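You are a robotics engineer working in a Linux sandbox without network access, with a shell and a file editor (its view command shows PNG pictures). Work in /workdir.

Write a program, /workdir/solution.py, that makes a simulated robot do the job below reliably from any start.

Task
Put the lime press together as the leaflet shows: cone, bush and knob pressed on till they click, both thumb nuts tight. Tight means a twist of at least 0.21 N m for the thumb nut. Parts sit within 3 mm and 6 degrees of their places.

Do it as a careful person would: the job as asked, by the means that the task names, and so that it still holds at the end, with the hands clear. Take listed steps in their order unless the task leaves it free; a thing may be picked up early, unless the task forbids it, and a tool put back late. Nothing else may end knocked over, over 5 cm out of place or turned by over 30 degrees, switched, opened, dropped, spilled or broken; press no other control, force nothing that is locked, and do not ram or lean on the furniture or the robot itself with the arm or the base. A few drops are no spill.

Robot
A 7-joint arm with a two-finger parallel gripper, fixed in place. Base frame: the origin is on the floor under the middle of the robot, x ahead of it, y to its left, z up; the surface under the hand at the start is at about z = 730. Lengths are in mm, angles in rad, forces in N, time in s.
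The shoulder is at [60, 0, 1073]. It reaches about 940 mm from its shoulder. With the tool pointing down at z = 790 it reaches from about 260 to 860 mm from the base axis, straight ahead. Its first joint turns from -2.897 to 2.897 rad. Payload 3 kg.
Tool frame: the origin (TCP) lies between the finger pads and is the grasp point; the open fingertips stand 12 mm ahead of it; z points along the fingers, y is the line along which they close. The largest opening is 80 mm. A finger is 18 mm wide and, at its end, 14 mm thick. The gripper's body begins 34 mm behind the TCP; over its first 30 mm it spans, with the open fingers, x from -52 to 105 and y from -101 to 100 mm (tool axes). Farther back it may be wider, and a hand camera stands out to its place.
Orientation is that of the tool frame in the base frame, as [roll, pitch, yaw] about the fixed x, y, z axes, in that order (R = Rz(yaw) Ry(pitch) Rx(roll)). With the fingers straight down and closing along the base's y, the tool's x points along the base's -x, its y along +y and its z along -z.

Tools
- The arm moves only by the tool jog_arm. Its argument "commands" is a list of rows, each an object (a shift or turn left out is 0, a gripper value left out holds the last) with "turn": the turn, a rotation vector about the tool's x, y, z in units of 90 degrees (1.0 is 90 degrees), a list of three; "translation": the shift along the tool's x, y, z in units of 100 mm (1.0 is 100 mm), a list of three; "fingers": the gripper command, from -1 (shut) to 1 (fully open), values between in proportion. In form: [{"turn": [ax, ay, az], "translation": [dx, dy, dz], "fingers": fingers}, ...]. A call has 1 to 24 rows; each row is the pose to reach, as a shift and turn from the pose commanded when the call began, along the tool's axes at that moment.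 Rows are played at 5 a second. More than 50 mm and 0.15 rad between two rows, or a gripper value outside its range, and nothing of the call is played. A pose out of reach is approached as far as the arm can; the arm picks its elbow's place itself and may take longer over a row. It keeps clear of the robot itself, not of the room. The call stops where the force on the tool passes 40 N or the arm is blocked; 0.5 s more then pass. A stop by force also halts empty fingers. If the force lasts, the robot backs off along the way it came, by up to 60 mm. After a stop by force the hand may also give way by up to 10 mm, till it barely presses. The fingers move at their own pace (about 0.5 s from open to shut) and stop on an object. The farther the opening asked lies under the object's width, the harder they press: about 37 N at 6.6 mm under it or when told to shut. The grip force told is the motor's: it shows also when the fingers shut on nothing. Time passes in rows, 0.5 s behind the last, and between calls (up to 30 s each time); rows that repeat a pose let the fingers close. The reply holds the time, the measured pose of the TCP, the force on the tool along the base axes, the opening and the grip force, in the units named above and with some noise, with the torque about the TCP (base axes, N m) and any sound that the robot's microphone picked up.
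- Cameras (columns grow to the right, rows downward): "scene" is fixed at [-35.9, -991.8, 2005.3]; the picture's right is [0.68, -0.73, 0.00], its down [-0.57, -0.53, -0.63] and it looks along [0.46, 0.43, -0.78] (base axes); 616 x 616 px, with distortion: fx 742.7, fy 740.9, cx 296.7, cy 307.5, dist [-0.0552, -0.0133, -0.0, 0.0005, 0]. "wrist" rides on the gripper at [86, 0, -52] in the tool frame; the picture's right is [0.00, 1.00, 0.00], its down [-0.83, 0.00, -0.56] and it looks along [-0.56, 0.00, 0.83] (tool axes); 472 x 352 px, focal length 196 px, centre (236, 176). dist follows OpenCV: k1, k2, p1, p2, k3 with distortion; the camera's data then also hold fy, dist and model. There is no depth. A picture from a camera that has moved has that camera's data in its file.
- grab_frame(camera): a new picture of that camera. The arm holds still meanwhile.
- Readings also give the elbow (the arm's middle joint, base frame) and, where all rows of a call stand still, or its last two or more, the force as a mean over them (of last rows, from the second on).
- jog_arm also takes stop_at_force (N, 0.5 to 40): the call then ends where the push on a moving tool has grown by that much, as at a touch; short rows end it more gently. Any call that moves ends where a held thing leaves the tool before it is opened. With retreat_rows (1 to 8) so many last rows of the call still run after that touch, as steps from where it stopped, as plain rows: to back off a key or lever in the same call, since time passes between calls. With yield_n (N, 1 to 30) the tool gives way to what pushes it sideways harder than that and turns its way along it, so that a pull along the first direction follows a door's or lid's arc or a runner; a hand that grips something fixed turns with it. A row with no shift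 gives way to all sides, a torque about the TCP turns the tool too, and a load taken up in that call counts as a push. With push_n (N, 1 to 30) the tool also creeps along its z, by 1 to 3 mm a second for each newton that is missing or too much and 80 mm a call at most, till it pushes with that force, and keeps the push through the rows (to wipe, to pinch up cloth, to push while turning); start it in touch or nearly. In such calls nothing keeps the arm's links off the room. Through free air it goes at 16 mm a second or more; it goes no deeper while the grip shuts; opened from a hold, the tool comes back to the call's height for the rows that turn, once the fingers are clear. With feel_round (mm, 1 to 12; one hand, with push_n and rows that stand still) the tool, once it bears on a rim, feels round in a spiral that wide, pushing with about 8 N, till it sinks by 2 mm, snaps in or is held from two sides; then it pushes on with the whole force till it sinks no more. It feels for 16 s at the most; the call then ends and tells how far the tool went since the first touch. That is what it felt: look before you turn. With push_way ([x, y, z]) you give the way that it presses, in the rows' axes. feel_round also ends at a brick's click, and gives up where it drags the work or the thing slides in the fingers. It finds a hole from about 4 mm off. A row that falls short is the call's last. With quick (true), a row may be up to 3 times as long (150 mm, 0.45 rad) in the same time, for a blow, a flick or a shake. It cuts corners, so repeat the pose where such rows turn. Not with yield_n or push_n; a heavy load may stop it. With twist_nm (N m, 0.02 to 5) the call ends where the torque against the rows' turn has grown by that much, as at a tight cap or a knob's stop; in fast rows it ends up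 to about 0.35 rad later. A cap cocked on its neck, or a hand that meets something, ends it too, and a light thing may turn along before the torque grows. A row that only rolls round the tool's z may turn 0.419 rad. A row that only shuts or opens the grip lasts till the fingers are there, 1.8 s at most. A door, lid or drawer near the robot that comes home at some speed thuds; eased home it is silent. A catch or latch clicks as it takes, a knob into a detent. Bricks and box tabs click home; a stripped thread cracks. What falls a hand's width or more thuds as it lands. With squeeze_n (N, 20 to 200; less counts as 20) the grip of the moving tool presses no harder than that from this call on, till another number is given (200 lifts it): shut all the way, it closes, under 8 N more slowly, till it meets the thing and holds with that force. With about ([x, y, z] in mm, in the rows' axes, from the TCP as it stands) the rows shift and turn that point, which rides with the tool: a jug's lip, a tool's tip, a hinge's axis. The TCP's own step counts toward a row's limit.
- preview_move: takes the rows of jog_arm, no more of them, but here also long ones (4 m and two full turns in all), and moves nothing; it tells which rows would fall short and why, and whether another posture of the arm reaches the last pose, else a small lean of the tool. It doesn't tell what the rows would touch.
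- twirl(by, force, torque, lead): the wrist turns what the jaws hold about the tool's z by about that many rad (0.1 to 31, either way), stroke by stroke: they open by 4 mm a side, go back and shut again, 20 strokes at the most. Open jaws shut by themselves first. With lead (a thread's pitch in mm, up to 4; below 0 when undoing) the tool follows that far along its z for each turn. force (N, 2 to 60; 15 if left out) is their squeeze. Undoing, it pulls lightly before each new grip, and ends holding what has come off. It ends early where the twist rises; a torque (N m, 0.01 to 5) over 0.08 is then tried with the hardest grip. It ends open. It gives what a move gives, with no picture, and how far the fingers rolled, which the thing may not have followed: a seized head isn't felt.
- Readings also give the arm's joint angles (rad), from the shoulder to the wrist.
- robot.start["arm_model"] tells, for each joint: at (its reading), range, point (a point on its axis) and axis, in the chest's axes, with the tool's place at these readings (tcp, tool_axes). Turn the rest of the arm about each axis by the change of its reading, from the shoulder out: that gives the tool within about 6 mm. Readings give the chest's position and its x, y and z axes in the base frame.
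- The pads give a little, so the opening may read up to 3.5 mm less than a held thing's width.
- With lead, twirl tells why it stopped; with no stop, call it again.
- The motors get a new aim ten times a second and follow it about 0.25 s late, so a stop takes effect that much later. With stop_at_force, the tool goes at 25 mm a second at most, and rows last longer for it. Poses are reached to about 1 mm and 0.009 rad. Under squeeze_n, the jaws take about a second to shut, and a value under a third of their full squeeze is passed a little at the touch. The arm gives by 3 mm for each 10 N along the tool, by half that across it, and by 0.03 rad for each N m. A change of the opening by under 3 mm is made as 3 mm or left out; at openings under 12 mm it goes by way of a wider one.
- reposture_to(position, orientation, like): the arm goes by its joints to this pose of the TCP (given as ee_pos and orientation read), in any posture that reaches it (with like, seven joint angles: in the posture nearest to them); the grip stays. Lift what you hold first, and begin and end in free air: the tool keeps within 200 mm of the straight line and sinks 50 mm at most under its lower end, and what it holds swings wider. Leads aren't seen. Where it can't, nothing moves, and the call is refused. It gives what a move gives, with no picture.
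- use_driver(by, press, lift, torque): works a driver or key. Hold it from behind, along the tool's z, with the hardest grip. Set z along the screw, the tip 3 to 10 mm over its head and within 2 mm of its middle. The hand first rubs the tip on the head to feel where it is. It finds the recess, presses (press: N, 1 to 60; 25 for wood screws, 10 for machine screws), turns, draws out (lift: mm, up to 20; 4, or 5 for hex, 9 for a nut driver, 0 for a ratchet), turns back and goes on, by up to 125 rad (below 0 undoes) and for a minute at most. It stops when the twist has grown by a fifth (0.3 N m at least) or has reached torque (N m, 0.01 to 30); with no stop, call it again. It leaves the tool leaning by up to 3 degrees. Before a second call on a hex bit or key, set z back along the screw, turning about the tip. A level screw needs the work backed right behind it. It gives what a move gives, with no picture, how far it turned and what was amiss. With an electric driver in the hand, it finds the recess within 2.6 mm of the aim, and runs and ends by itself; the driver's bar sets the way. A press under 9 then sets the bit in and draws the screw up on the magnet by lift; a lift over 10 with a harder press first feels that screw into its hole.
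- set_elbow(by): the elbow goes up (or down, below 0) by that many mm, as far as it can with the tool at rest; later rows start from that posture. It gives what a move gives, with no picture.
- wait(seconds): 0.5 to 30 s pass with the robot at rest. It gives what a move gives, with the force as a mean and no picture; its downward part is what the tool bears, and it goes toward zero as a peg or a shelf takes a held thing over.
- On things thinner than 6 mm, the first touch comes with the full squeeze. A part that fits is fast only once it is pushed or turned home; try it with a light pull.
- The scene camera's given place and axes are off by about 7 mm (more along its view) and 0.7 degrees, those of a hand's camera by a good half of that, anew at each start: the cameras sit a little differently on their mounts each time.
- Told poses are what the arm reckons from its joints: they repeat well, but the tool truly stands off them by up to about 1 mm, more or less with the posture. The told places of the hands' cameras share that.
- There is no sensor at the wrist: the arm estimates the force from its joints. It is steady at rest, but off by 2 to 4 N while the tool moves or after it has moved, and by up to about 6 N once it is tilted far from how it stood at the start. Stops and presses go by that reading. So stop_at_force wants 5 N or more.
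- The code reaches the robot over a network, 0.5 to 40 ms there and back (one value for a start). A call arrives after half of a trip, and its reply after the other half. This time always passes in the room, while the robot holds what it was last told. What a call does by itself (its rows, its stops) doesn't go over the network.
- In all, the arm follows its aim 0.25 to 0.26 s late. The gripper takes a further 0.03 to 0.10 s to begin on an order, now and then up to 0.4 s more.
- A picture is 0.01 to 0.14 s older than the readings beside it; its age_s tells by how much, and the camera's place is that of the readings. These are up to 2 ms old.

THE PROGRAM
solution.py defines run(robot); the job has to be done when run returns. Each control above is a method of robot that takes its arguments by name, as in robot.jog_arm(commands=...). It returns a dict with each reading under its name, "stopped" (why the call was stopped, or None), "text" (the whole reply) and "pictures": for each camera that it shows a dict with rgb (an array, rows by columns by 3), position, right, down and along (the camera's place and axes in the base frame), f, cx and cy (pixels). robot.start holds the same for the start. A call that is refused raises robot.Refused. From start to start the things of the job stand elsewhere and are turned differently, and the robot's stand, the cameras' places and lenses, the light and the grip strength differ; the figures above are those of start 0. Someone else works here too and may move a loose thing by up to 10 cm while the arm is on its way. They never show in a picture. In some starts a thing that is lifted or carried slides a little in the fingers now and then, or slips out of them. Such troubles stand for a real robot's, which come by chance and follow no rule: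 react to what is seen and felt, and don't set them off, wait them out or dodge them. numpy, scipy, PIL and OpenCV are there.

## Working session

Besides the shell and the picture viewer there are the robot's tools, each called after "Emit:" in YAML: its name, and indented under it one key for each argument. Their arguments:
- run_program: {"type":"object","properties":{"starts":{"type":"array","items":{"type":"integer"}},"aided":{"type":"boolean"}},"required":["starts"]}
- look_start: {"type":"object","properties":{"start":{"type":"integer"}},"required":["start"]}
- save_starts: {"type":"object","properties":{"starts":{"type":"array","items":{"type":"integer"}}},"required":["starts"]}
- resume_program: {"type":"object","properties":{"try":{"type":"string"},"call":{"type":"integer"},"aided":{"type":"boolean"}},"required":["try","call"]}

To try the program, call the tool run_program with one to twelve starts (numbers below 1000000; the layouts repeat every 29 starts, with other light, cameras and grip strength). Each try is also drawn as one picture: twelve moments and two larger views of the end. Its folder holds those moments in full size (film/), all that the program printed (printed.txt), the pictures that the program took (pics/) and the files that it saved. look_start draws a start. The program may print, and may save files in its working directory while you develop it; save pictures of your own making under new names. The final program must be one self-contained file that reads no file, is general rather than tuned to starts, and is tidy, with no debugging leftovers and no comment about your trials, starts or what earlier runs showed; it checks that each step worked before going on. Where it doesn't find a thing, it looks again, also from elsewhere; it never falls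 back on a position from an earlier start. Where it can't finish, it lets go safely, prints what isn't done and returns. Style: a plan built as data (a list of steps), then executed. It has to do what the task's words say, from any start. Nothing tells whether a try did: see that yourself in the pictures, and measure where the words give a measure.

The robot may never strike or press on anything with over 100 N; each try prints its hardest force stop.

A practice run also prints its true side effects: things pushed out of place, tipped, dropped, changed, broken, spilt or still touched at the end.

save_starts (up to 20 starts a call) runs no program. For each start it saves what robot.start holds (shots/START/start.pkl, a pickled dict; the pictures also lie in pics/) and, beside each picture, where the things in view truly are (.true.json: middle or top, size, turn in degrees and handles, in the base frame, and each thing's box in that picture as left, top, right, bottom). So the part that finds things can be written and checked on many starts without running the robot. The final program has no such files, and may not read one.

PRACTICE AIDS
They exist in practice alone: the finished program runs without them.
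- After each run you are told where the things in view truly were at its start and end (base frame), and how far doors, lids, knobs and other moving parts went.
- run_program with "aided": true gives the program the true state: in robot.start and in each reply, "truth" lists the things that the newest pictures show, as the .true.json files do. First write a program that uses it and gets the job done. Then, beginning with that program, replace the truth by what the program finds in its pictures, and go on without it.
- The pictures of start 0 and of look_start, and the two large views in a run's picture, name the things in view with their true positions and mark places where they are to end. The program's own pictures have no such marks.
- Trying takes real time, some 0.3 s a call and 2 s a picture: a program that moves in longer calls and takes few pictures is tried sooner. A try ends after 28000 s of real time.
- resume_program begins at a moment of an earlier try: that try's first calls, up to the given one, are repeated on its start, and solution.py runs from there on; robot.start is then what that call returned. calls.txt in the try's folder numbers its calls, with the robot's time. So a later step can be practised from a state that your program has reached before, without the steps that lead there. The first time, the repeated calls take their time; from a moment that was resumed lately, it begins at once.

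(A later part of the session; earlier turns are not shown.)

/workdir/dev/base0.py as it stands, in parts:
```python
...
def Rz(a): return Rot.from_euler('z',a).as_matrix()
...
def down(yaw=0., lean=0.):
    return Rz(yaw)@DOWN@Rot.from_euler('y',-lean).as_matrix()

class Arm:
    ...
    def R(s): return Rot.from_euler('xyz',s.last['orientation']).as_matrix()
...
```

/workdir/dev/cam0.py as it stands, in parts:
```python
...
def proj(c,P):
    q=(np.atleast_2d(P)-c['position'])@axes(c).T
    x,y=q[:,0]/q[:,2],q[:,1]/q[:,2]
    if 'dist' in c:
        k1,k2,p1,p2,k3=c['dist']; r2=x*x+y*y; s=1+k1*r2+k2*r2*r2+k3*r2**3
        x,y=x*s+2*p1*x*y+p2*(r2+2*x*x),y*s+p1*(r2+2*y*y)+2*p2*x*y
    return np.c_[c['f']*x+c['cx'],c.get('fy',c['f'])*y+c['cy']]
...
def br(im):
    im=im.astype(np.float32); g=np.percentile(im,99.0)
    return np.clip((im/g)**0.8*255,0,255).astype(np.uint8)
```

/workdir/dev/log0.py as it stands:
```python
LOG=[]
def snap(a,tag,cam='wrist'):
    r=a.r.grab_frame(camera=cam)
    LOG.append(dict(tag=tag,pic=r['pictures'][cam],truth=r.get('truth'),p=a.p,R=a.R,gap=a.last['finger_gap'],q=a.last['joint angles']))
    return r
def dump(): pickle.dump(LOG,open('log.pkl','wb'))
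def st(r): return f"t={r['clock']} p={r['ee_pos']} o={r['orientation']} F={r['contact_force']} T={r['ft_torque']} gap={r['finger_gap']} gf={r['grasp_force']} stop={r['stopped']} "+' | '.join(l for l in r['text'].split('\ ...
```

View /workdir/v/a.png

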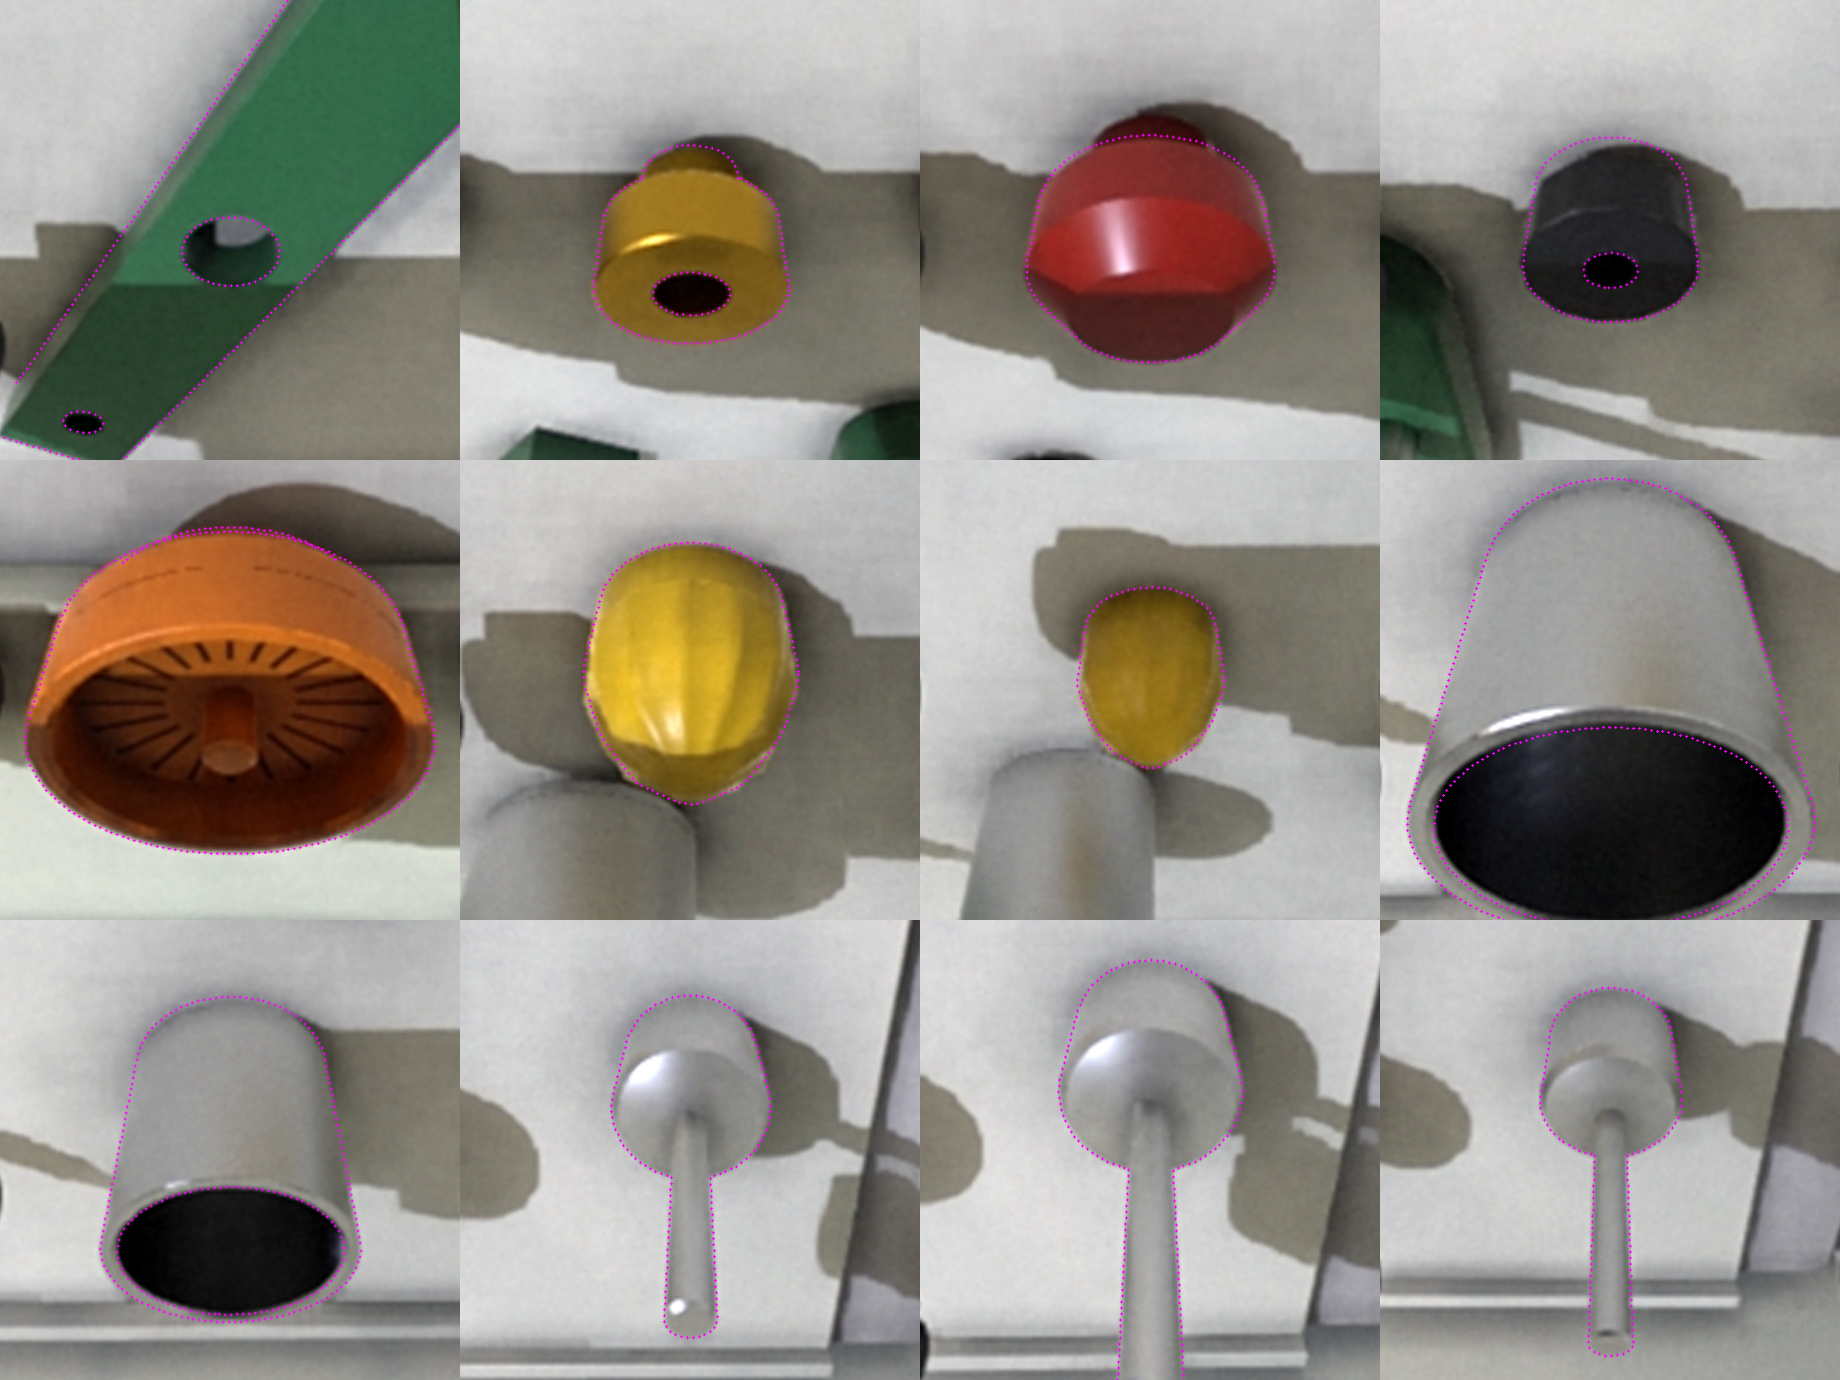

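```bash
cd /workdir
cat > dev/e4.py <<'E'
def run(robot):
    rng=np.random.default_rng(0)
    a=Arm(robot); cp=a.p; cR=a.R
    def play(poses,**kw):
        nonlocal cp,cR
        rows=[dict(translation=list(cR.T@(p-cp)/100),turn=list(Rot.from_matrix(cR.T@R).as_rotvec()/(np.pi/2))) for p,R in poses]
        a.last=robot.jog_arm(commands=rows,**kw); cp,cR=poses[-1]
    def err(): return np.r_[a.p-cp,1000*Rot.from_matrix(a.R@cR.T).as_rotvec()]
    P=np.array([660,0,990.]); p0=cp
    play([(p0+(P-p0)*k/8,down()) for k in range(1,9)])
    for name in ('direct','z1.5','z3','z10','z3 rep','x3','rot.012','rot.03','slow','ramp'):
        E=[]
        for k in range(10):
            p=P+rng.uniform(-10,10,3); R=down(rng.uniform(-.05,.05)); Z=np.array([0,0,1.])
            kw={}
            poses={'direct':[(p,R)],'z1.5':[(p+1.5*Z,R),(p+1.5*Z,R),(p,R)],'z3':[(p+3*Z,R),(p,R)],'z10':[(p+10*Z,R),(p,R)],'z3 rep':[(p+3*Z,R),(p+3*Z,R),(p,R),(p,R),(p,R)],
              'x3':[(p+[3,0,0],R),(p,R)],'rot.012':[(p,Rz(.012)@R),(p,Rz(.012)@R),(p,R)],'rot.03':[(p,Rz(.03)@R),(p,Rz(.03)@R),(p,R)],
              'slow':[(p+10*Z,R),(p,R)],'ramp':[(p+d*Z,R) for d in (12,9,6,3,0)]}[name]
            if name=='slow': kw=dict(stop_at_force=8)
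            play(poses,**kw); E.append(err())
        E=np.array(E); print(name,'mean',E.mean(0).round(2),'sd',E.std(0).round(2),'max',np.abs(E).max(0).round(1))
E
cat dev/base0.py dev/log0.py dev/e4.py > solution.py
```

```text
(no output)
```

Emit:
run_program:
  starts: [13]
  aided: true

```text
start 13: the program ran to its end; ended at 116 s after 101 calls; force stops 0; side effects: none; picture: runs/007_start13/film.png
truly, at the start (base frame, mm): steel juice cup middle [698.0, 226.0, 772.0], turned 148.0 degrees; pip sieve middle [488.0, 30.0, 754.0], turned -144.0 degrees; plunger middle [682.0, 360.0, 804.0], turned 157.0 degrees; cross bar middle [723.0, -197.0, 748.0], turned -32.0 degrees; ribbed cone middle [615.0, 254.0, 760.0], turned -25.0 degrees; guide bush middle [544.0, -124.0, 752.0], turned 105.0 degrees; thumb nut middle [620.0, 119.0, 750.0], turned -54.0 degrees; thumb nut middle [704.0, -348.0, 750.0], turned -168.0 degrees; push knob middle [567.0, -315.0, 757.0], turned -115.0 degrees; press stand middle [682.0, 0.0, 829.0], turned -90.0 degrees; white board middle [662.0, 0.0, 742.0], turned -90.0 degrees
truly, at the end (base frame, mm): steel juice cup middle [698.0, 226.0, 772.0], turned 148.0 degrees; pip sieve middle [488.0, 30.0, 754.0], turned -144.0 degrees; plunger middle [682.0, 360.0, 804.0], turned 157.0 degrees; cross bar middle [723.0, -197.0, 748.0], turned -32.0 degrees; ribbed cone middle [615.0, 254.0, 760.0], turned -25.0 degrees; guide bush middle [544.0, -124.0, 752.0], turned 105.0 degrees; thumb nut middle [620.0, 119.0, 750.0], turned -54.0 degrees; thumb nut middle [704.0, -348.0, 750.0], turned -168.0 degrees; push knob middle [567.0, -315.0, 757.0], turned -115.0 degrees; press stand middle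 [682.0, 0.0, 829.0], turned -90.0 degrees; white board middle [662.0, 0.0, 742.0], turned -90.0 degrees
direct mean [ 0.12 -0.02 -0.14  0.43  0.39  0.74] sd [0.37 0.27 0.24 0.54 2.34 2.09] max [0.8 0.5 0.6 1.7 4.  4.8]
z1.5 mean [ 0.04  0.01  0.08  0.05 -1.9   0.21] sd [0.26 0.26 0.22 0.48 0.31 2.11] max [0.5 0.5 0.4 0.6 2.  3.9]
z3 mean [ 0.17  0.03  0.2  -0.06 -0.49  0.78] sd [0.33 0.2  0.27 0.5  1.36 2.22] max [0.6 0.4 0.5 0.7 2.  4.9]
z10 mean [ 0.01 -0.01 -0.04 -0.33  0.7   1.18] sd [0.24 0.36 0.25 0.42 0.9  2.41] max [0.5 0.6 0.4 0.6 2.  4.7]
z3 rep mean [ 0.23 -0.02  0.01 -0.03  0.8  -1.43] sd [0.27 0.2  0.18 0.55 0.99 2.31] max [0.7 0.4 0.4 0.7 2.  5.5]
x3 mean [ 0.58 -0.01 -0.08 -1.6  -0.98 -0.62] sd [0.23 0.29 0.29 0.05 1.61 2.51] max [1.  0.5 0.5 1.7 4.  4.6]
rot.012 mean [ 0.3  -0.2  -0.26  1.77  1.43  1.22] sd [0.29 0.38 0.24 0.58 1.29 1.52] max [1.  0.8 0.7 3.5 4.  4.2]
rot.03 mean [ 0.17 -0.22  0.01  1.88  1.61  0.97] sd [0.3  0.21 0.25 0.93 1.26 1.82] max [0.6 0.6 0.5 3.7 4.  4.3]
slow mean [ 0.24 -0.15 -0.12  1.58 -0.31  0.85] sd [0.23 0.21 0.25 0.04 1.56 2.8 ] max [0.5 0.4 0.7 1.7 3.  3.8]
ramp mean [ 0.32 -0.16 -0.13  0.88  1.3   1.37] sd [0.3  0.24 0.24 0.92 1.8  1.94] max [0.6 0.5 0.6 1.7 4.  4.1]
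```

```bash
cd /workdir; cat > dev/base1.py <<'E'
import numpy as np, cv2, json, pickle
from scipy.spatial.transform import Rotation as Rot
np.set_printoptions(precision=2,suppress=True,linewidth=170)
def Rz(a): return Rot.from_euler('z',a).as_matrix()
DOWN=np.diag([-1.,1.,-1.]); Z=np.array([0,0,1.])
def down(yaw=0., lean=0.): return Rz(yaw)@DOWN@Rot.from_euler('y',-lean).as_matrix()
class Arm:
    def __init__(s,robot):
        s.r=robot; s.last=robot.start; s.cp=s.p; s.cR=s.R; s.n=1
    @property
    def p(s): return np.array(s.last['ee_pos'],float)
    @property
    def R(s): return Rot.from_euler('xyz',s.last['orientation']).as_matrix()
    def rebase(s): s.cp=s.p; s.cR=s.R; s.n=0
    def go(s,p,R=None,step=45.,free=True,**kw):
        R=s.cR if R is None else R; p=np.array(p,float)
        d=s.cR.T@(p-s.cp); w=Rot.from_matrix(s.cR.T@R).as_rotvec()
        n=max(1,int(np.ceil(max(np.linalg.norm(d)/step,np.linalg.norm(w)/0.14))))
        if n>24:
            s.go(s.cp+(p-s.cp)/2,s.cR@Rot.from_rotvec(w/2).as_matrix(),step,**kw); return s.go(p,R,step,**kw)
        s.last=s.r.jog_arm(commands=[dict(translation=list(d*(i+1)/n/100),turn=list(w*(i+1)/n/(np.pi/2))) for i in range(n)],**kw)
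        if s.last['stopped']:
            s.rebase()
            if 'stop_at_force' not in kw: print('!!',st(s.last))
        else:
            s.cp,s.cR=p,R
            if free:
                s.n+=1; k=1/min(s.n,6); s.cp=s.cp+k*(s.p-s.cp); s.cR=Rot.from_rotvec(k*Rot.from_matrix(s.R@s.cR.T).as_rotvec()).as_matrix()@s.cR
        return s.last
    def grip(s,gap,**kw):
        s.last=s.r.jog_arm(commands=[dict(fingers=float(np.clip(gap/40-1,-1,1)))],**kw); return s.last
    def call(s,n=1,**kw):
        s.last=s.r.jog_arm(commands=[{}]*n,**kw); s.rebase(); return s.last
    def up(s,z): return s.go([s.cp[0],s.cp[1],z])
E
cat > dev/e5.py <<'E'
def show(a,name):
    r=snap(a,name); snap(a,name,'scene')
    for t in LOG[-1]['truth']+r['truth']:
        if t['name']==name: print('   truth',t['centre'],t['tilt'],t['foot_top_z'],t['yaw']); 
def pick(a,c,z,yaw,w):
    a.go([c[0],c[1],1010],down(yaw)); a.grip(w+14)
    a.go([c[0],c[1],z+30]); a.go([c[0],c[1],z],step=15); print('grip',st(a.grip(0)))
    a.go([c[0],c[1],z+20],step=10); a.up(1010); print('lifted',st(a.last))
def lower(a,xy,z0,z1,yaw,f=8):
    a.go([*xy,1010],down(yaw)); a.go([*xy,z0+10]); a.go([*xy,z0],step=5); print('over',st(a.last))
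    a.go([*xy,z1],step=2,stop_at_force=f,free=False); print('down',st(a.last))
def release(a,w):
    a.grip(w+10); a.go(a.p+[0,0,25],step=10); a.up(1010)
def run(robot):
    a=Arm(robot); S=(681.85,-0.15); y=0.96
    pick(a,(698,225.7),792,y,58); snap(a,'held cup'); lower(a,S,820,802,y); show(a,'steel juice cup'); release(a,58); show(a,'steel juice cup')
    pick(a,(488,29.6),758,y,58); snap(a,'held sieve'); lower(a,S,838,821,y); show(a,'pip sieve'); release(a,58); show(a,'pip sieve')
    pick(a,(615.4,253.6),755,y,36); snap(a,'held cone'); lower(a,S,852,828,y); show(a,'ribbed cone')
    print('push',st(a.call(8,push_n=20))); show(a,'ribbed cone'); release(a,36); show(a,'ribbed cone')
    pick(a,(681.8,359.6),850,0,10); snap(a,'held plunger'); lower(a,S,970,925,0); show(a,'plunger'); release(a,20); show(a,'plunger')
    dump()
E
cat dev/base1.py dev/log0.py dev/e5.py > solution.py
```

```text
(no output)
```

Emit:
run_program:
  starts: [13]
  aided: true

```text
start 13: the program ran to its end; ended at 77 s after 79 calls; force stops 0; side effects: none; picture: runs/008_start13/film.png
truly, at the start (base frame, mm): steel juice cup middle [698.0, 226.0, 772.0], turned 148.0 degrees; pip sieve middle [488.0, 30.0, 754.0], turned -144.0 degrees; plunger middle [682.0, 360.0, 804.0], turned 157.0 degrees; cross bar middle [723.0, -197.0, 748.0], turned -32.0 degrees; ribbed cone middle [615.0, 254.0, 760.0], turned -25.0 degrees; guide bush middle [544.0, -124.0, 752.0], turned 105.0 degrees; thumb nut middle [620.0, 119.0, 750.0], turned -54.0 degrees; thumb nut middle [704.0, -348.0, 750.0], turned -168.0 degrees; push knob middle [567.0, -315.0, 757.0], turned -115.0 degrees; press stand middle [682.0, 0.0, 829.0], turned -90.0 degrees; white board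 middle [662.0, 0.0, 742.0], turned -90.0 degrees
truly, at the end (base frame, mm): steel juice cup middle [683.0, 0.0, 786.0], turned 147.0 degrees; pip sieve middle [684.0, 0.0, 820.0], turned -144.0 degrees; plunger middle [567.0, 8.0, 764.0], turned -35.0 degrees; cross bar middle [723.0, -197.0, 748.0], turned -32.0 degrees; ribbed cone middle [684.0, 0.0, 841.0], turned -19.0 degrees; guide bush middle [544.0, -124.0, 752.0], turned 105.0 degrees; thumb nut middle [620.0, 119.0, 750.0], turned -54.0 degrees; thumb nut middle [704.0, -348.0, 750.0], turned -168.0 degrees; push knob middle [567.0, -315.0, 757.0], turned -115.0 degrees; press stand middle [682.0, 0.0, 829.0], turned -90.0 degrees; white board middle [662.0, 0.0, 742.0], turned -90.0 degrees
1.0, 836.0] -144.0
   truth [682.0, 1.0, 820.0] 0 [808.0, 832.0] -144.0
   truth [682.0, 1.0, 820.0] 0 [808.0, 832.0] -144.0
grip t=43.6 p=[616.3, 253.7, 755.3] o=[-3.14, 0.003, -2.187] F=[1.5, 2.4, 1.8] T=[-0.33, 0.07, -0.04] gap=34.7 gf=37.5 stop=None mean force: [1.72, 2.46, 1.68]
lifted t=46.2 p=[615.7, 253.2, 1010.1] o=[3.141, 0.002, -2.187] F=[-0.5, 1.4, 0.6] T=[-0.21, -0.08, -0.15] gap=34.7 gf=37.3 stop=None 
over t=50.3 p=[682.0, -0.2, 852.5] o=[-3.14, 0.003, -2.187] F=[1.8, 2.5, 1.2] T=[-0.34, 0.07, -0.17] gap=34.3 gf=37.3 stop=None 
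down t=52.4 p=[682.4, -0.1, 844.0] o=[-3.14, 0.003, -2.187] F=[0.9, 0.7, 2.2] T=[-0.17, 0.03, -0.05] gap=34.3 gf=37.1 stop=stopped in row 8: the force on the tool changed by as much as was asked; the commanded pose now lies on the row's line, as far along as the tool got stopped in row 8: the force on the tool changed by as much as was asked; the commanded pose now lies on the row's line, as far along as the tool got
   truth [682.0, -1.0, 849.0] 0 [831.0, 867.0] -22.0
   truth [682.0, -1.0, 849.0] 0 [831.0, 867.0] -22.0
push t=54.5 p=[683.2, 0.2, 843.9] o=[-3.14, 0.009, -2.187] F=[-2.4, 1.4, 20.3] T=[-0.03, 0.24, -0.02] gap=34.3 gf=37.5 stop=None mean force: [-2.4, 1.29, 17.95]
   truth [682.0, -1.0, 849.0] 0 [831.0, 867.0] -21.0
   truth [682.0, -1.0, 849.0] 0 [831.0, 867.0] -21.0
   truth [682.0, 1.0, 841.0] 0 [823.0, 859.0] -17.0
   truth [682.0, 1.0, 841.0] 0 [823.0, 859.0] -17.0
grip t=64.5 p=[682.4, 359.2, 849.7] o=[-3.142, 0.005, 3.136] F=[-0.2, 1.2, 0.9] T=[-0.19, -0.14, 0.07] gap=9.5 gf=36.7 stop=None mean force: [-0.12, 1.18, 1.03]
lifted t=66.7 p=[681.8, 359.1, 1009.7] o=[-3.14, 0.004, 3.136] F=[1.4, 0.8, -0.1] T=[-0.11, 0.12, -0.2] gap=9.5 gf=36.7 stop=None 
over t=70.6 p=[681.7, 0.3, 969.4] o=[3.14, 0.0, -3.141] F=[-0.8, 2.0, 1.5] T=[-0.46, -0.06, 0.04] gap=9.5 gf=37.3 stop=None 
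down t=74.2 p=[682.0, -0.0, 945.4] o=[3.138, -0.007, 3.142] F=[0.0, 1.5, 2.8] T=[-0.19, 0.13, -0.17] gap=9.5 gf=37.5 stop=stopped in row 16: the force on the tool changed by as much as was asked; the commanded pose now lies on the row's line, as far along as the tool got stopped in row 16: the force on the tool changed by as much as was asked; the commanded pose now lies on the row's line, as far along as the tool got
   truth [664.0, 0.0, 898.0] 22 [829.0, 967.0] 164.0
   truth [664.0, 0.0, 898.0] 22 [829.0, 967.0] 164.0
   truth [567.0, 8.0, 764.0] 106 [719.0, 808.0] -35.0
   truth [567.0, 8.0, 764.0] 106 [719.0, 808.0] -35.0
```

```bash
cd /workdir; head -c 3000 runs/008*/printed.txt; tail -1 runs/008*/calls.txt
```

```text
grip t=6.6 p=[698.0, 225.7, 791.7] o=[-3.141, -0.002, -2.18] F=[-0.2, 0.1, 2.3] T=[-0.01, 0.02, -0.01] gap=57.8 gf=37.1 stop=None mean force: [-0.01, 0.34, 2.25]
lifted t=9.1 p=[697.5, 225.3, 1009.9] o=[3.14, -0.002, -2.18] F=[-0.1, 0.6, -1.2] T=[-0.26, 0.03, -0.22] gap=57.8 gf=36.8 stop=None 
over t=13.0 p=[681.6, -0.2, 820.0] o=[-3.142, 0.002, -2.187] F=[1.3, -0.3, 1.3] T=[-0.14, 0.07, 0.1] gap=57.8 gf=36.3 stop=None 
down t=15.8 p=[681.9, 0.0, 805.6] o=[-3.142, 0.0, -2.187] F=[1.9, 2.7, 2.9] T=[-0.38, 0.37, -0.02] gap=57.8 gf=36.8 stop=stopped in row 10: the force on the tool changed by as much as was asked; the commanded pose now lies on the row's line, as far along as the tool got stopped in row 10: the force on the tool changed by as much as was asked; the commanded pose now lies on the row's line, as far along as the tool got
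   truth [682.0, 0.0, 786.0] 0 [756.0, 816.0] 147.0
   truth [682.0, 0.0, 786.0] 0 [756.0, 816.0] 147.0
   truth [682.0, 0.0, 786.0] 0 [756.0, 816.0] 147.0
   truth [682.0, 0.0, 786.0] 0 [756.0, 816.0] 147.0
grip t=25.5 p=[487.7, 29.6, 758.2] o=[-3.138, 0.002, -2.178] F=[1.4, 0.8, 1.6] T=[-0.05, 0.21, 0.07] gap=57.5 gf=36.7 stop=None mean force: [1.27, 0.86, 1.82]
lifted t=28.3 p=[487.6, 29.3, 1009.8] o=[-3.138, 0.002, -2.178] F=[0.4, 2.0, 0.9] T=[-0.33, 0.09, -0.04] gap=57.5 gf=36.8 stop=None 
over t=32.1 p=[682.4, -0.3, 838.6] o=[3.14, 0.0, -2.176] F=[1.9, 0.9, 1.7] T=[-0.04, 0.28, 0.01] gap=57.5 gf=37.3 stop=None 
down t=34.3 p=[682.3, -0.2, 828.3] o=[3.138, -0.002, -2.176] F=[1.8, 2.1, 2.7] T=[-0.44, 0.27, -0.06] gap=57.5 gf=37.5 stop=stopped in row 9: the force on the tool changed by as much as was asked; the commanded pose now lies on the row's line, as far along as the tool got stopped in row 9: the force on the tool changed by as much as was asked; the commanded pose now lies on the row's line, as far along as the tool got
   truth [682.0, 0.0, 824.0] 0 [811.0, 836.0] -144.0
   truth [682.0, 0.0, 824.0] 0 [811.0, 836.0] -144.0
   truth [682.0, 1.0, 820.0] 0 [808.0, 832.0] -144.0
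   truth [682.0, 1.0, 820.0] 0 [808.0, 832.0] -144.0
grip t=43.6 p=[616.3, 253.7, 755.3] o=[-3.14, 0.003, -2.187] F=[1.5, 2.4, 1.8] T=[-0.33, 0.07, -0.04] gap=34.7 gf=37.5 stop=None mean force: [1.72, 2.46, 1.68]
lifted t=46.2 p=[615.7, 253.2, 1010.1] o=[3.141, 0.002, -2.187] F=[-0.5, 1.4, 0.6] T=[-0.21, -0.08, -0.15] gap=34.7 gf=37.3 stop=None 
over t=50.3 p=[682.0, -0.2, 852.5] o=[-3.14, 0.003, -2.187] F=[1.8, 2.5, 1.2] T=[-0.34, 0.07, -0.17] gap=34.3 gf=37.3 stop=None 
down t=52.4 p=[682.4, -0.1, 844.0] o=[-3.14, 0.003, -2.187] F=[0.9, 0.7, 2.2] T=[-0.17, 0.03, -0.05] gap=34.3 gf=37.1 stop=stopped in row 8: the force on the tool changed by as much as was asked; the commanded pose now lies on the row's line, as far along as the tool got stopped in row 8: the force on the tool changed by as much as was asked; the commanded pose now lies on the row's line, as far along as the tool got
   truth [682.0, -1.0, 849.0] 0 [831.0, 867.0] -22.79 77.0 s grab_frame
```

```bash
cd /workdir; cat > vlog.py <<'E'
import sys
exec(open('/workdir/dev/cam0.py').read())
L=pickle.load(open(sys.argv[1]+'/log.pkl','rb')); sc=float(sys.argv[2]); cols=int(sys.argv[3])
idx=[int(x) for x in sys.argv[4:]] or [i for i,e in enumerate(L) if e['pic']['rgb'].shape[0]==352]
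ims=[]
for i in idx:
    e=L[i]; im=br(e['pic']['rgb'])[:,:,::-1].copy()
    if im.shape[0]==352: im=im[100:,90:382]
    else:
        u,v=proj(e['pic'],e['p'])[0]; im=cv2.resize(cv2.getRectSubPix(im,(146,126),(u,v)),None,fx=2,fy=2,interpolation=cv2.INTER_CUBIC)
    im=cv2.resize(im,None,fx=sc,fy=sc,interpolation=cv2.INTER_CUBIC); cv2.putText(im,f"{i} {e['tag']}",(5,20),0,0.6,(0,0,255),2); ims.append(im)
while len(ims)%cols: ims.append(ims[0]*0)
cv2.imwrite('v/a.png',np.vstack([np.hstack(ims[i:i+cols]) for i in range(0,len(ims),cols)]))
E
python3 vlog.py runs/008_start13 1.3 5
```

```text
(no output)
```

View /workdir/v/a.png

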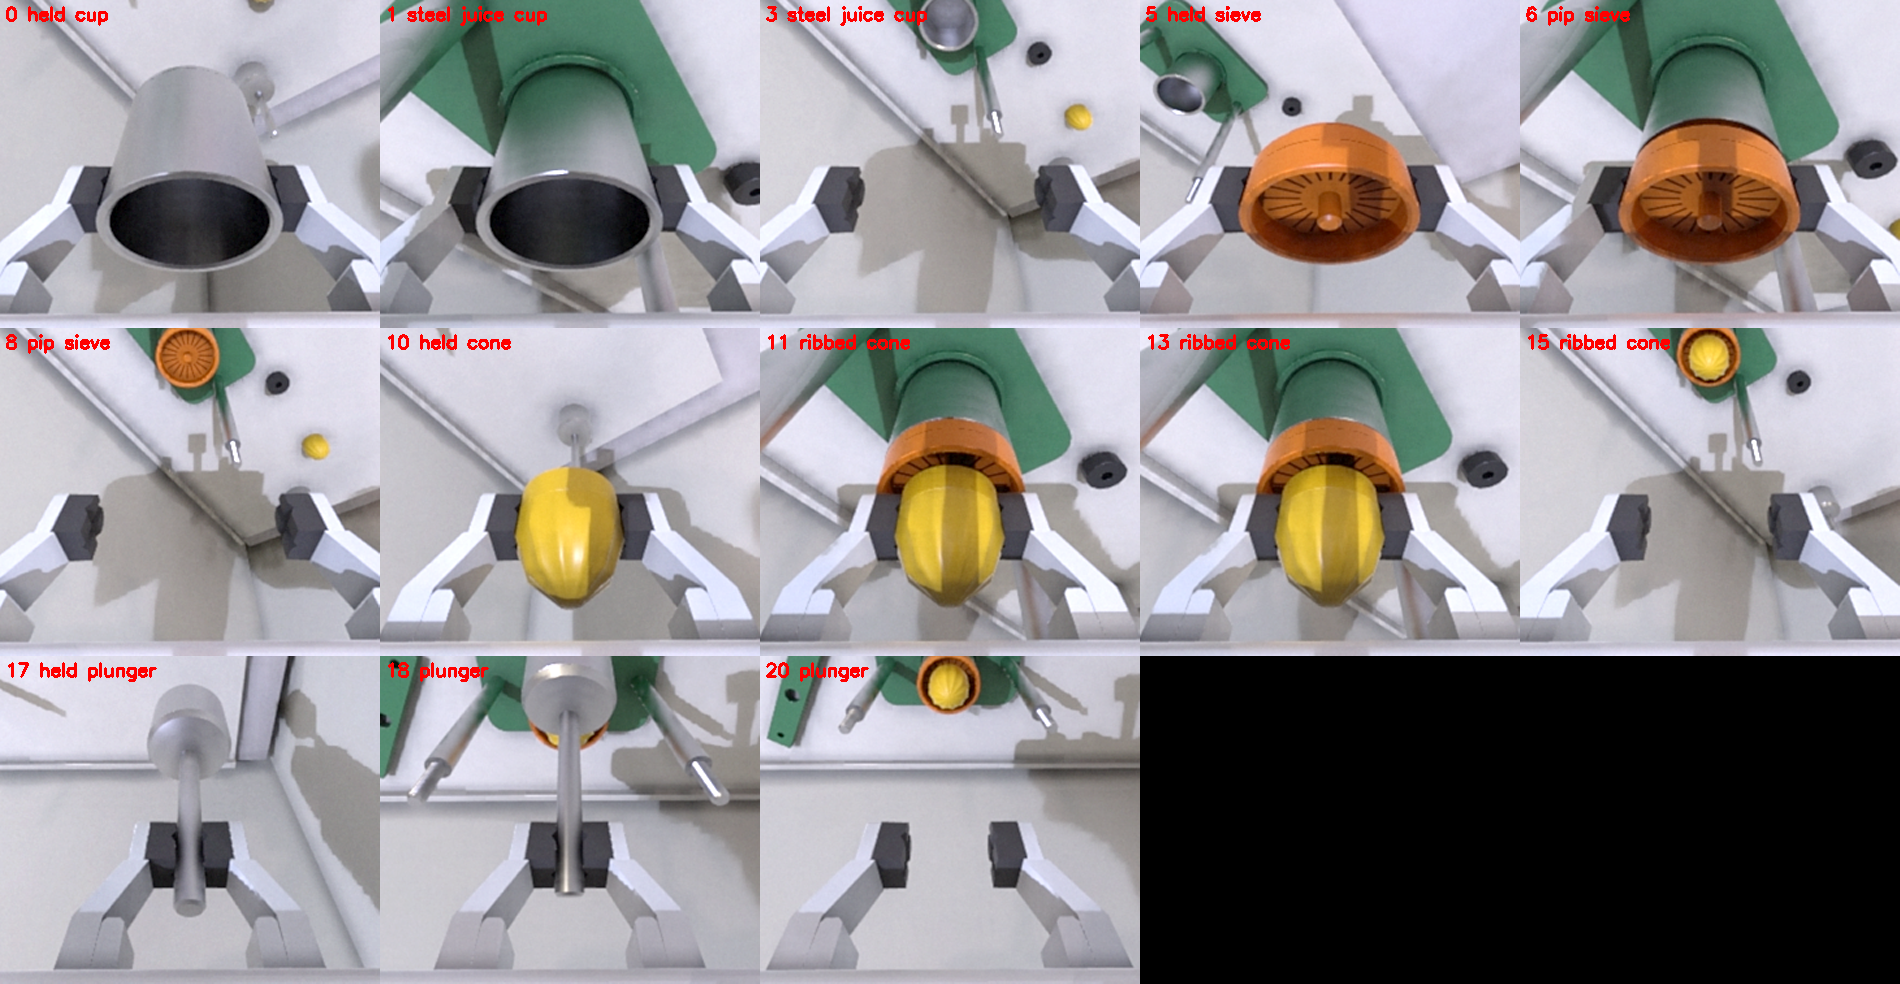

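```bash
cd /workdir; python3 - <<'E'
s=open('dev/log0.py').read()
s=s.replace("""stop={r['stopped']} "+""","""stop={(r['stopped'] or '')[:60]} "+""").replace("for l in r['text'].split('\\n') if l.split","for l in r['text'].split('\\n') if l!=r['stopped'] and not l.startswith('mean force') and l.split")
open('dev/log0.py','w').write(s)
E
cat > dev/e5a.py <<'E'
H=1050
def show(a,name,scene=False):
    r=snap(a,name)
    if scene: snap(a,name,'scene')
    for t in r['truth']:
        if t['name']==name: print('   truth',t['centre'],t['tilt'],t['foot_top_z'],t['yaw']); 
def pick(a,c,z,yaw,w):
    a.go([c[0],c[1],H],down(yaw)); a.grip(w+14)
    a.go([c[0],c[1],z+30]); a.go([c[0],c[1],z],step=15); print('grip',st(a.grip(0)))
    a.go([c[0],c[1],z+20],step=10); a.up(H)
def lower(a,xy,z0,z1,yaw,f=8):
    a.go([*xy,H],down(yaw)); a.go([*xy,z0+10]); a.go([*xy,z0],step=5)
    a.go([*xy,z1],step=2,stop_at_force=f,free=False); print('down',st(a.last))
def release(a,w):
    a.grip(w+10); a.go(a.p+[0,0,25],step=10)
S=np.array((681.85,-0.15)); y=0.96
E
cat > dev/e5.py <<'E'
def run(robot):
    a=Arm(robot)
    pick(a,(698,225.7),792,y,58); lower(a,S,820,802,y); release(a,58); a.up(H)
    pick(a,(488,29.6),763.5,y,58); lower(a,S,842,825,y); show(a,'pip sieve'); release(a,58); show(a,'pip sieve'); a.up(H)
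    pick(a,(615.4,253.6),761,y,36); lower(a,S,856,845,y); show(a,'ribbed cone')
    release(a,36); show(a,'ribbed cone'); a.go([*S,885]); a.grip(0)
    a.go([*S,860],step=2,stop_at_force=6,free=False); print('touch',st(a.last))
    for f in (10,15,20,25,30): print('push',f,st(a.call(5,push_n=f)))
    a.go([*S,900]); a.grip(80); show(a,'ribbed cone'); a.up(H)
    pick(a,(681.8,359.6),850,0,10); snap(a,'held plunger'); lower(a,S,970,920,0); show(a,'plunger'); release(a,20); show(a,'plunger'); a.up(H); show(a,'plunger',True)
    dump()
E
cat dev/base1.py dev/log0.py dev/e5a.py dev/e5.py > solution.py
```

```text
(no output)
```

Emit:
run_program:
  starts: [13]
  aided: true

```text
start 13: the program ran to its end; ended at 93 s after 77 calls; force stops 0; side effects: none; picture: runs/009_start13/film.png
truly, at the start (base frame, mm): steel juice cup middle [698.0, 226.0, 772.0], turned 148.0 degrees; pip sieve middle [488.0, 30.0, 754.0], turned -144.0 degrees; plunger middle [682.0, 360.0, 804.0], turned 157.0 degrees; cross bar middle [723.0, -197.0, 748.0], turned -32.0 degrees; ribbed cone middle [615.0, 254.0, 760.0], turned -25.0 degrees; guide bush middle [544.0, -124.0, 752.0], turned 105.0 degrees; thumb nut middle [620.0, 119.0, 750.0], turned -54.0 degrees; thumb nut middle [704.0, -348.0, 750.0], turned -168.0 degrees; push knob middle [567.0, -315.0, 757.0], turned -115.0 degrees; press stand middle [682.0, 0.0, 829.0], turned -90.0 degrees; white board middle [662.0, 0.0, 742.0], turned -90.0 degrees
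truly, at the end (base frame, mm): steel juice cup middle [683.0, 0.0, 786.0], turned 148.0 degrees; pip sieve middle [683.0, 0.0, 820.0], turned -144.0 degrees; plunger middle [684.0, 0.0, 884.0], turned 158.0 degrees; cross bar middle [723.0, -197.0, 748.0], turned -32.0 degrees; guide bush middle [544.0, -124.0, 752.0], turned 105.0 degrees; thumb nut middle [620.0, 119.0, 750.0], turned -54.0 degrees; thumb nut middle [704.0, -348.0, 750.0], turned -168.0 degrees; push knob middle [567.0, -315.0, 757.0], turned -115.0 degrees; press stand middle [682.0, 0.0, 829.0], turned -90.0 degrees; white board middle [662.0, 0.0, 742.0], turned -90.0 degrees
grip t=7.0 p=[698.0, 225.5, 791.5] o=[3.138, -0.002, -2.182] F=[0.5, 0.2, 3.5] T=[-0.04, 0.04, -0.03] gap=57.8 gf=36.9 stop= 
down t=16.2 p=[682.9, 0.1, 807.3] o=[-3.138, 0.002, -2.182] F=[0.9, 1.8, 2.7] T=[-0.18, 0.24, 0.09] gap=57.8 gf=37.3 stop=stopped in row 9: the force on the tool changed by as much a 
grip t=26.1 p=[488.1, 30.0, 763.3] o=[3.14, 0.002, -2.181] F=[1.1, 1.6, 1.9] T=[-0.25, 0.16, -0.06] gap=57.1 gf=37.0 stop= 
down t=35.9 p=[681.9, -0.3, 829.4] o=[3.14, 0.002, -2.182] F=[0.2, 1.3, 3.5] T=[-0.17, 0.02, 0.02] gap=57.1 gf=37.2 stop=stopped in row 9: the force on the tool changed by as much a 
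   truth [682.0, 0.0, 820.0] 0 [808.0, 832.0] -144.0
   truth [682.0, 0.0, 820.0] 0 [808.0, 832.0] -144.0
grip t=45.3 p=[615.1, 253.7, 760.3] o=[-3.138, -0.002, -2.183] F=[-0.5, 1.9, 1.6] T=[-0.2, -0.08, -0.14] gap=34.7 gf=37.0 stop= 
down t=54.4 p=[682.5, 0.3, 848.5] o=[-3.14, -0.002, -2.183] F=[0.5, 2.3, 3.4] T=[-0.38, 0.09, 0.1] gap=34.7 gf=37.1 stop=stopped in row 6: the force on the tool changed by as much a 
   truth [683.0, 0.0, 848.0] 0 [830.0, 866.0] -25.0
   truth [682.0, 0.0, 841.0] 0 [823.0, 859.0] -25.0
touch t=60.2 p=[682.5, -0.5, 871.3] o=[-3.14, -0.002, -2.183] F=[0.2, 1.6, 2.9] T=[-0.36, 0.07, -0.03] gap=0.0 gf=28.9 stop=stopped in row 9: the force on the tool changed by as much a 
push 10 t=61.7 p=[682.9, -0.4, 871.1] o=[-3.138, 0.0, -2.183] F=[-1.4, 1.4, 9.8] T=[-0.35, 0.11, -0.02] gap=0.0 gf=28.8 stop= 
push 15 t=63.2 p=[682.9, -0.3, 871.0] o=[-3.134, 0.002, -2.183] F=[-0.9, 1.8, 14.7] T=[-0.35, 0.2, 0.0] gap=0.0 gf=28.2 stop= 
push 20 t=64.7 p=[682.9, -0.4, 870.1] o=[-3.134, 0.002, -2.183] F=[-2.8, 1.4, 20.1] T=[-0.21, 0.23, 0.18] gap=0.0 gf=28.1 stop= heard: snap
push 25 t=66.2 p=[683.2, -0.5, 870.0] o=[-3.134, 0.004, -2.183] F=[-5.5, 1.0, 25.0] T=[-0.11, 0.13, 0.18] gap=0.0 gf=28.8 stop= 
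push 30 t=67.7 p=[683.5, -0.7, 870.0] o=[-3.133, 0.004, -2.183] F=[-7.6, 1.5, 31.5] T=[-0.11, 0.19, 0.18] gap=0.0 gf=28.9 stop= 
   truth [683.0, 0.0, 840.0] 0 [822.0, 858.0] -25.0
grip t=77.5 p=[680.7, 359.9, 849.9] o=[3.138, 0.0, -3.138] F=[0.1, 1.1, 1.9] T=[-0.13, 0.05, -0.1] gap=9.5 gf=37.5 stop= 
down t=90.1 p=[682.6, -0.6, 930.1] o=[3.14, -0.002, -3.138] F=[0.1, 1.2, 3.3] T=[-0.19, 0.04, -0.29] gap=9.5 gf=36.5 stop=stopped in row 12: the force on the tool changed by as much  
   truth [684.0, 0.0, 885.0] 0 [822.0, 947.0] 158.0
   truth [684.0, 0.0, 884.0] 0 [822.0, 947.0] 158.0
   truth [684.0, 0.0, 884.0] 0 [822.0, 947.0] 158.0
```

```bash
cd /workdir; head -c 800 runs/009*/printed.txt; tail -1 runs/009*/calls.txt
```

```text
grip t=7.0 p=[698.0, 225.5, 791.5] o=[3.138, -0.002, -2.182] F=[0.5, 0.2, 3.5] T=[-0.04, 0.04, -0.03] gap=57.8 gf=36.9 stop= 
down t=16.2 p=[682.9, 0.1, 807.3] o=[-3.138, 0.002, -2.182] F=[0.9, 1.8, 2.7] T=[-0.18, 0.24, 0.09] gap=57.8 gf=37.3 stop=stopped in row 9: the force on the tool changed by as much a 
grip t=26.1 p=[488.1, 30.0, 763.3] o=[3.14, 0.002, -2.181] F=[1.1, 1.6, 1.9] T=[-0.25, 0.16, -0.06] gap=57.1 gf=37.0 stop= 
down t=35.9 p=[681.9, -0.3, 829.4] o=[3.14, 0.002, -2.182] F=[0.2, 1.3, 3.5] T=[-0.17, 0.02, 0.02] gap=57.1 gf=37.2 stop=stopped in row 9: the force on the tool changed by as much a 
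   truth [682.0, 0.0, 820.0] 0 [808.0, 832.0] -144.0
   truth [682.0, 0.0, 820.0] 0 [808.0, 832.0] -144.0
grip t=45.3 p=[615.1, 253.7, 760.3] o=[-3.138, -0.002, -2.183] F=[-0.5, 1.9, 77 93.3 s grab_frame
```

```bash
cd /workdir
cat > dev/e6.py <<'E'
def run(robot):
    a=Arm(robot); a.grip(80)
    pick(a,(723.03,-197.4),755.5,-0.562,32); snap(a,'held bar'); a.go([*S,H],down(np.pi/2)); a.go([*S,970]); snap(a,'bar over')
    a.go([*S,935],step=3,stop_at_force=6,free=False); print(st(a.last)); snap(a,'bar over')
    a.go([*S,915],step=2,stop_at_force=6,free=False); print(st(a.last)); show(a,'cross bar'); release(a,32); show(a,'cross bar'); a.up(H); show(a,'plunger')
    rod=np.array([t['centre'] for t in LOG[-1]['truth'] if t['name']=='plunger'][0][:2])
    pick(a,(543.9,-124.2),765,0,28); snap(a,'held bush'); lower(a,rod,975,935,0); show(a,'guide bush')
    a.go([*S,932],step=2,stop_at_force=8,free=False); print(st(a.last))
    a.go([*S,912],step=2,stop_at_force=8,free=False); print(st(a.last)); show(a,'guide bush')
    for f in (10,15,20,25): print('push',f,st(a.call(5,push_n=f)))
    show(a,'guide bush'); release(a,28); a.up(H); show(a,'guide bush')
    pick(a,(704,-348),755.5,0,30); snap(a,'held nut'); lower(a,S+[0,-68],935,915,0); show(a,'thumb nut')
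    dump()
E
cat dev/base1.py dev/log0.py dev/e5a.py dev/e6.py > solution.py
```

```text
(no output)
```

Emit:
resume_program:
  try: "runs/009_start13"
  call: 75
  aided: true

```text
start 13: the program ran to its end; ended at 166 s after 59 calls; force stops 0; side effects: press nut is still touched; picture: runs/010_start13/film.png
truly, at the start (base frame, mm): steel juice cup middle [698.0, 226.0, 772.0], turned 148.0 degrees; pip sieve middle [488.0, 30.0, 754.0], turned -144.0 degrees; plunger middle [682.0, 360.0, 804.0], turned 157.0 degrees; cross bar middle [723.0, -197.0, 748.0], turned -32.0 degrees; ribbed cone middle [615.0, 254.0, 760.0], turned -25.0 degrees; guide bush middle [544.0, -124.0, 752.0], turned 105.0 degrees; thumb nut middle [620.0, 119.0, 750.0], turned -54.0 degrees; thumb nut middle [704.0, -348.0, 750.0], turned -168.0 degrees; push knob middle [567.0, -315.0, 757.0], turned -115.0 degrees; press stand middle [682.0, 0.0, 829.0], turned -90.0 degrees; white board middle [662.0, 0.0, 742.0], turned -90.0 degrees
truly, at the end (base frame, mm): steel juice cup middle [683.0, 0.0, 786.0], turned 148.0 degrees; pip sieve middle [683.0, 0.0, 820.0], turned -144.0 degrees; plunger middle [683.0, 0.0, 884.0], turned 158.0 degrees; cross bar middle [683.0, 0.0, 898.0], turned 90.0 degrees; guide bush middle [683.0, 0.0, 905.0], turned 105.0 degrees; thumb nut middle [620.0, 119.0, 750.0], turned -54.0 degrees; thumb nut middle [682.0, -68.0, 920.0], turned -167.0 degrees; push knob middle [567.0, -315.0, 757.0], turned -115.0 degrees; press stand middle [682.0, 0.0, 829.0], turned -90.0 degrees; white board middle [662.0, 0.0, 742.0], turned -90.0 degrees
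(forearm on something  the forearm leant on something, up to 11 N | stops so far: 1
grip t=101.0 p=[723.4, -197.8, 760.0] o=[3.14, -0.002, 2.58] F=[-1.9, 1.9, 1.5] T=[-0.16, -0.04, -0.22] gap=31.6 gf=36.8 stop= stops so far: 1
t=112.8 p=[682.0, 0.3, 936.3] o=[-3.141, -0.002, -1.578] F=[-2.0, 0.2, 0.4] T=[-0.07, -0.1, -0.08] gap=31.6 gf=37.1 stop= stops so far: 1
t=115.5 p=[681.5, -0.1, 915.5] o=[-3.141, -0.002, -1.578] F=[-0.1, 0.7, 0.1] T=[-0.17, 0.0, -0.06] gap=31.6 gf=36.5 stop= stops so far: 1
   truth [682.0, -1.0, 903.0] 0 [897.0, 910.0] 90.0
   truth [682.0, 0.0, 898.0] 0 [892.0, 904.0] 90.0
   truth [684.0, 0.0, 884.0] 0 [822.0, 947.0] 158.0
grip t=126.5 p=[543.4, -123.7, 765.0] o=[3.14, 0.0, -3.14] F=[0.9, 1.8, 2.9] T=[-0.38, 0.04, 0.03] gap=26.5 gf=37.2 stop= stops so far: 1
down t=137.2 p=[684.1, -0.2, 935.0] o=[3.14, 0.0, -3.14] F=[1.3, 0.9, 1.4] T=[-0.12, 0.29, 0.01] gap=26.5 gf=36.8 stop= stops so far: 1
   truth [685.0, 0.0, 922.0] 0 [911.0, 932.0] 105.0
t=138.1 p=[682.1, -0.3, 931.5] o=[3.14, 0.0, -3.14] F=[1.2, 1.5, 1.2] T=[-0.26, 0.02, -0.18] gap=26.5 gf=37.0 stop= stops so far: 1
t=140.6 p=[682.3, 0.5, 919.5] o=[3.14, 0.0, -3.14] F=[-0.5, 3.0, 2.4] T=[-0.42, -0.06, -0.01] gap=26.5 gf=37.2 stop=stopped in row 10: the force on the tool changed by as much  stops so far: 1
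   truth [683.0, 1.0, 906.0] 0 [895.0, 916.0] 105.0
push 10 t=142.1 p=[682.4, 0.3, 919.4] o=[3.14, 0.004, -3.14] F=[-0.8, 4.1, 9.1] T=[-0.42, -0.04, 0.01] gap=26.5 gf=37.0 stop= stops so far: 1
push 15 t=143.6 p=[682.7, 0.2, 919.3] o=[3.141, 0.005, -3.14] F=[-0.9, 2.9, 14.3] T=[-0.45, -0.05, 0.0] gap=26.5 gf=36.8 stop= stops so far: 1
push 20 t=145.1 p=[682.8, 0.2, 919.2] o=[3.14, 0.007, -3.14] F=[-2.2, 3.0, 19.5] T=[-0.43, -0.06, -0.01] gap=26.5 gf=37.3 stop= stops so far: 1
push 25 t=146.6 p=[682.9, -0.1, 917.2] o=[3.142, 0.009, -3.14] F=[-5.0, 0.1, 22.3] T=[-0.37, 0.02, -0.11] gap=26.5 gf=36.8 stop= heard: snap | stops so far: 1
   truth [683.0, 0.0, 905.0] 0 [894.0, 915.0] 105.0
   truth [683.0, 0.0, 905.0] 0 [894.0, 915.0] 105.0
grip t=156.8 p=[704.8, -348.1, 755.3] o=[-3.141, 0.0, 3.138] F=[1.1, 2.7, 1.1] T=[-0.43, 0.11, 0.0] gap=28.6 gf=37.0 stop= stops so far: 1
down t=165.9 p=[683.0, -68.4, 924.7] o=[-3.141, 0.0, -3.14] F=[0.1, 2.0, 3.7] T=[-0.28, -0.1, 0.11] gap=28.6 gf=36.6 stop=stopped in row 8: the force on the tool changed by as much a stops so far: 1
   truth [620.0, 119.0, 750.0] 0 [742.0, 759.0] -54.0
   truth [682.0, -68.0, 920.0] 0 [911.0, 928.0] -167.0
```

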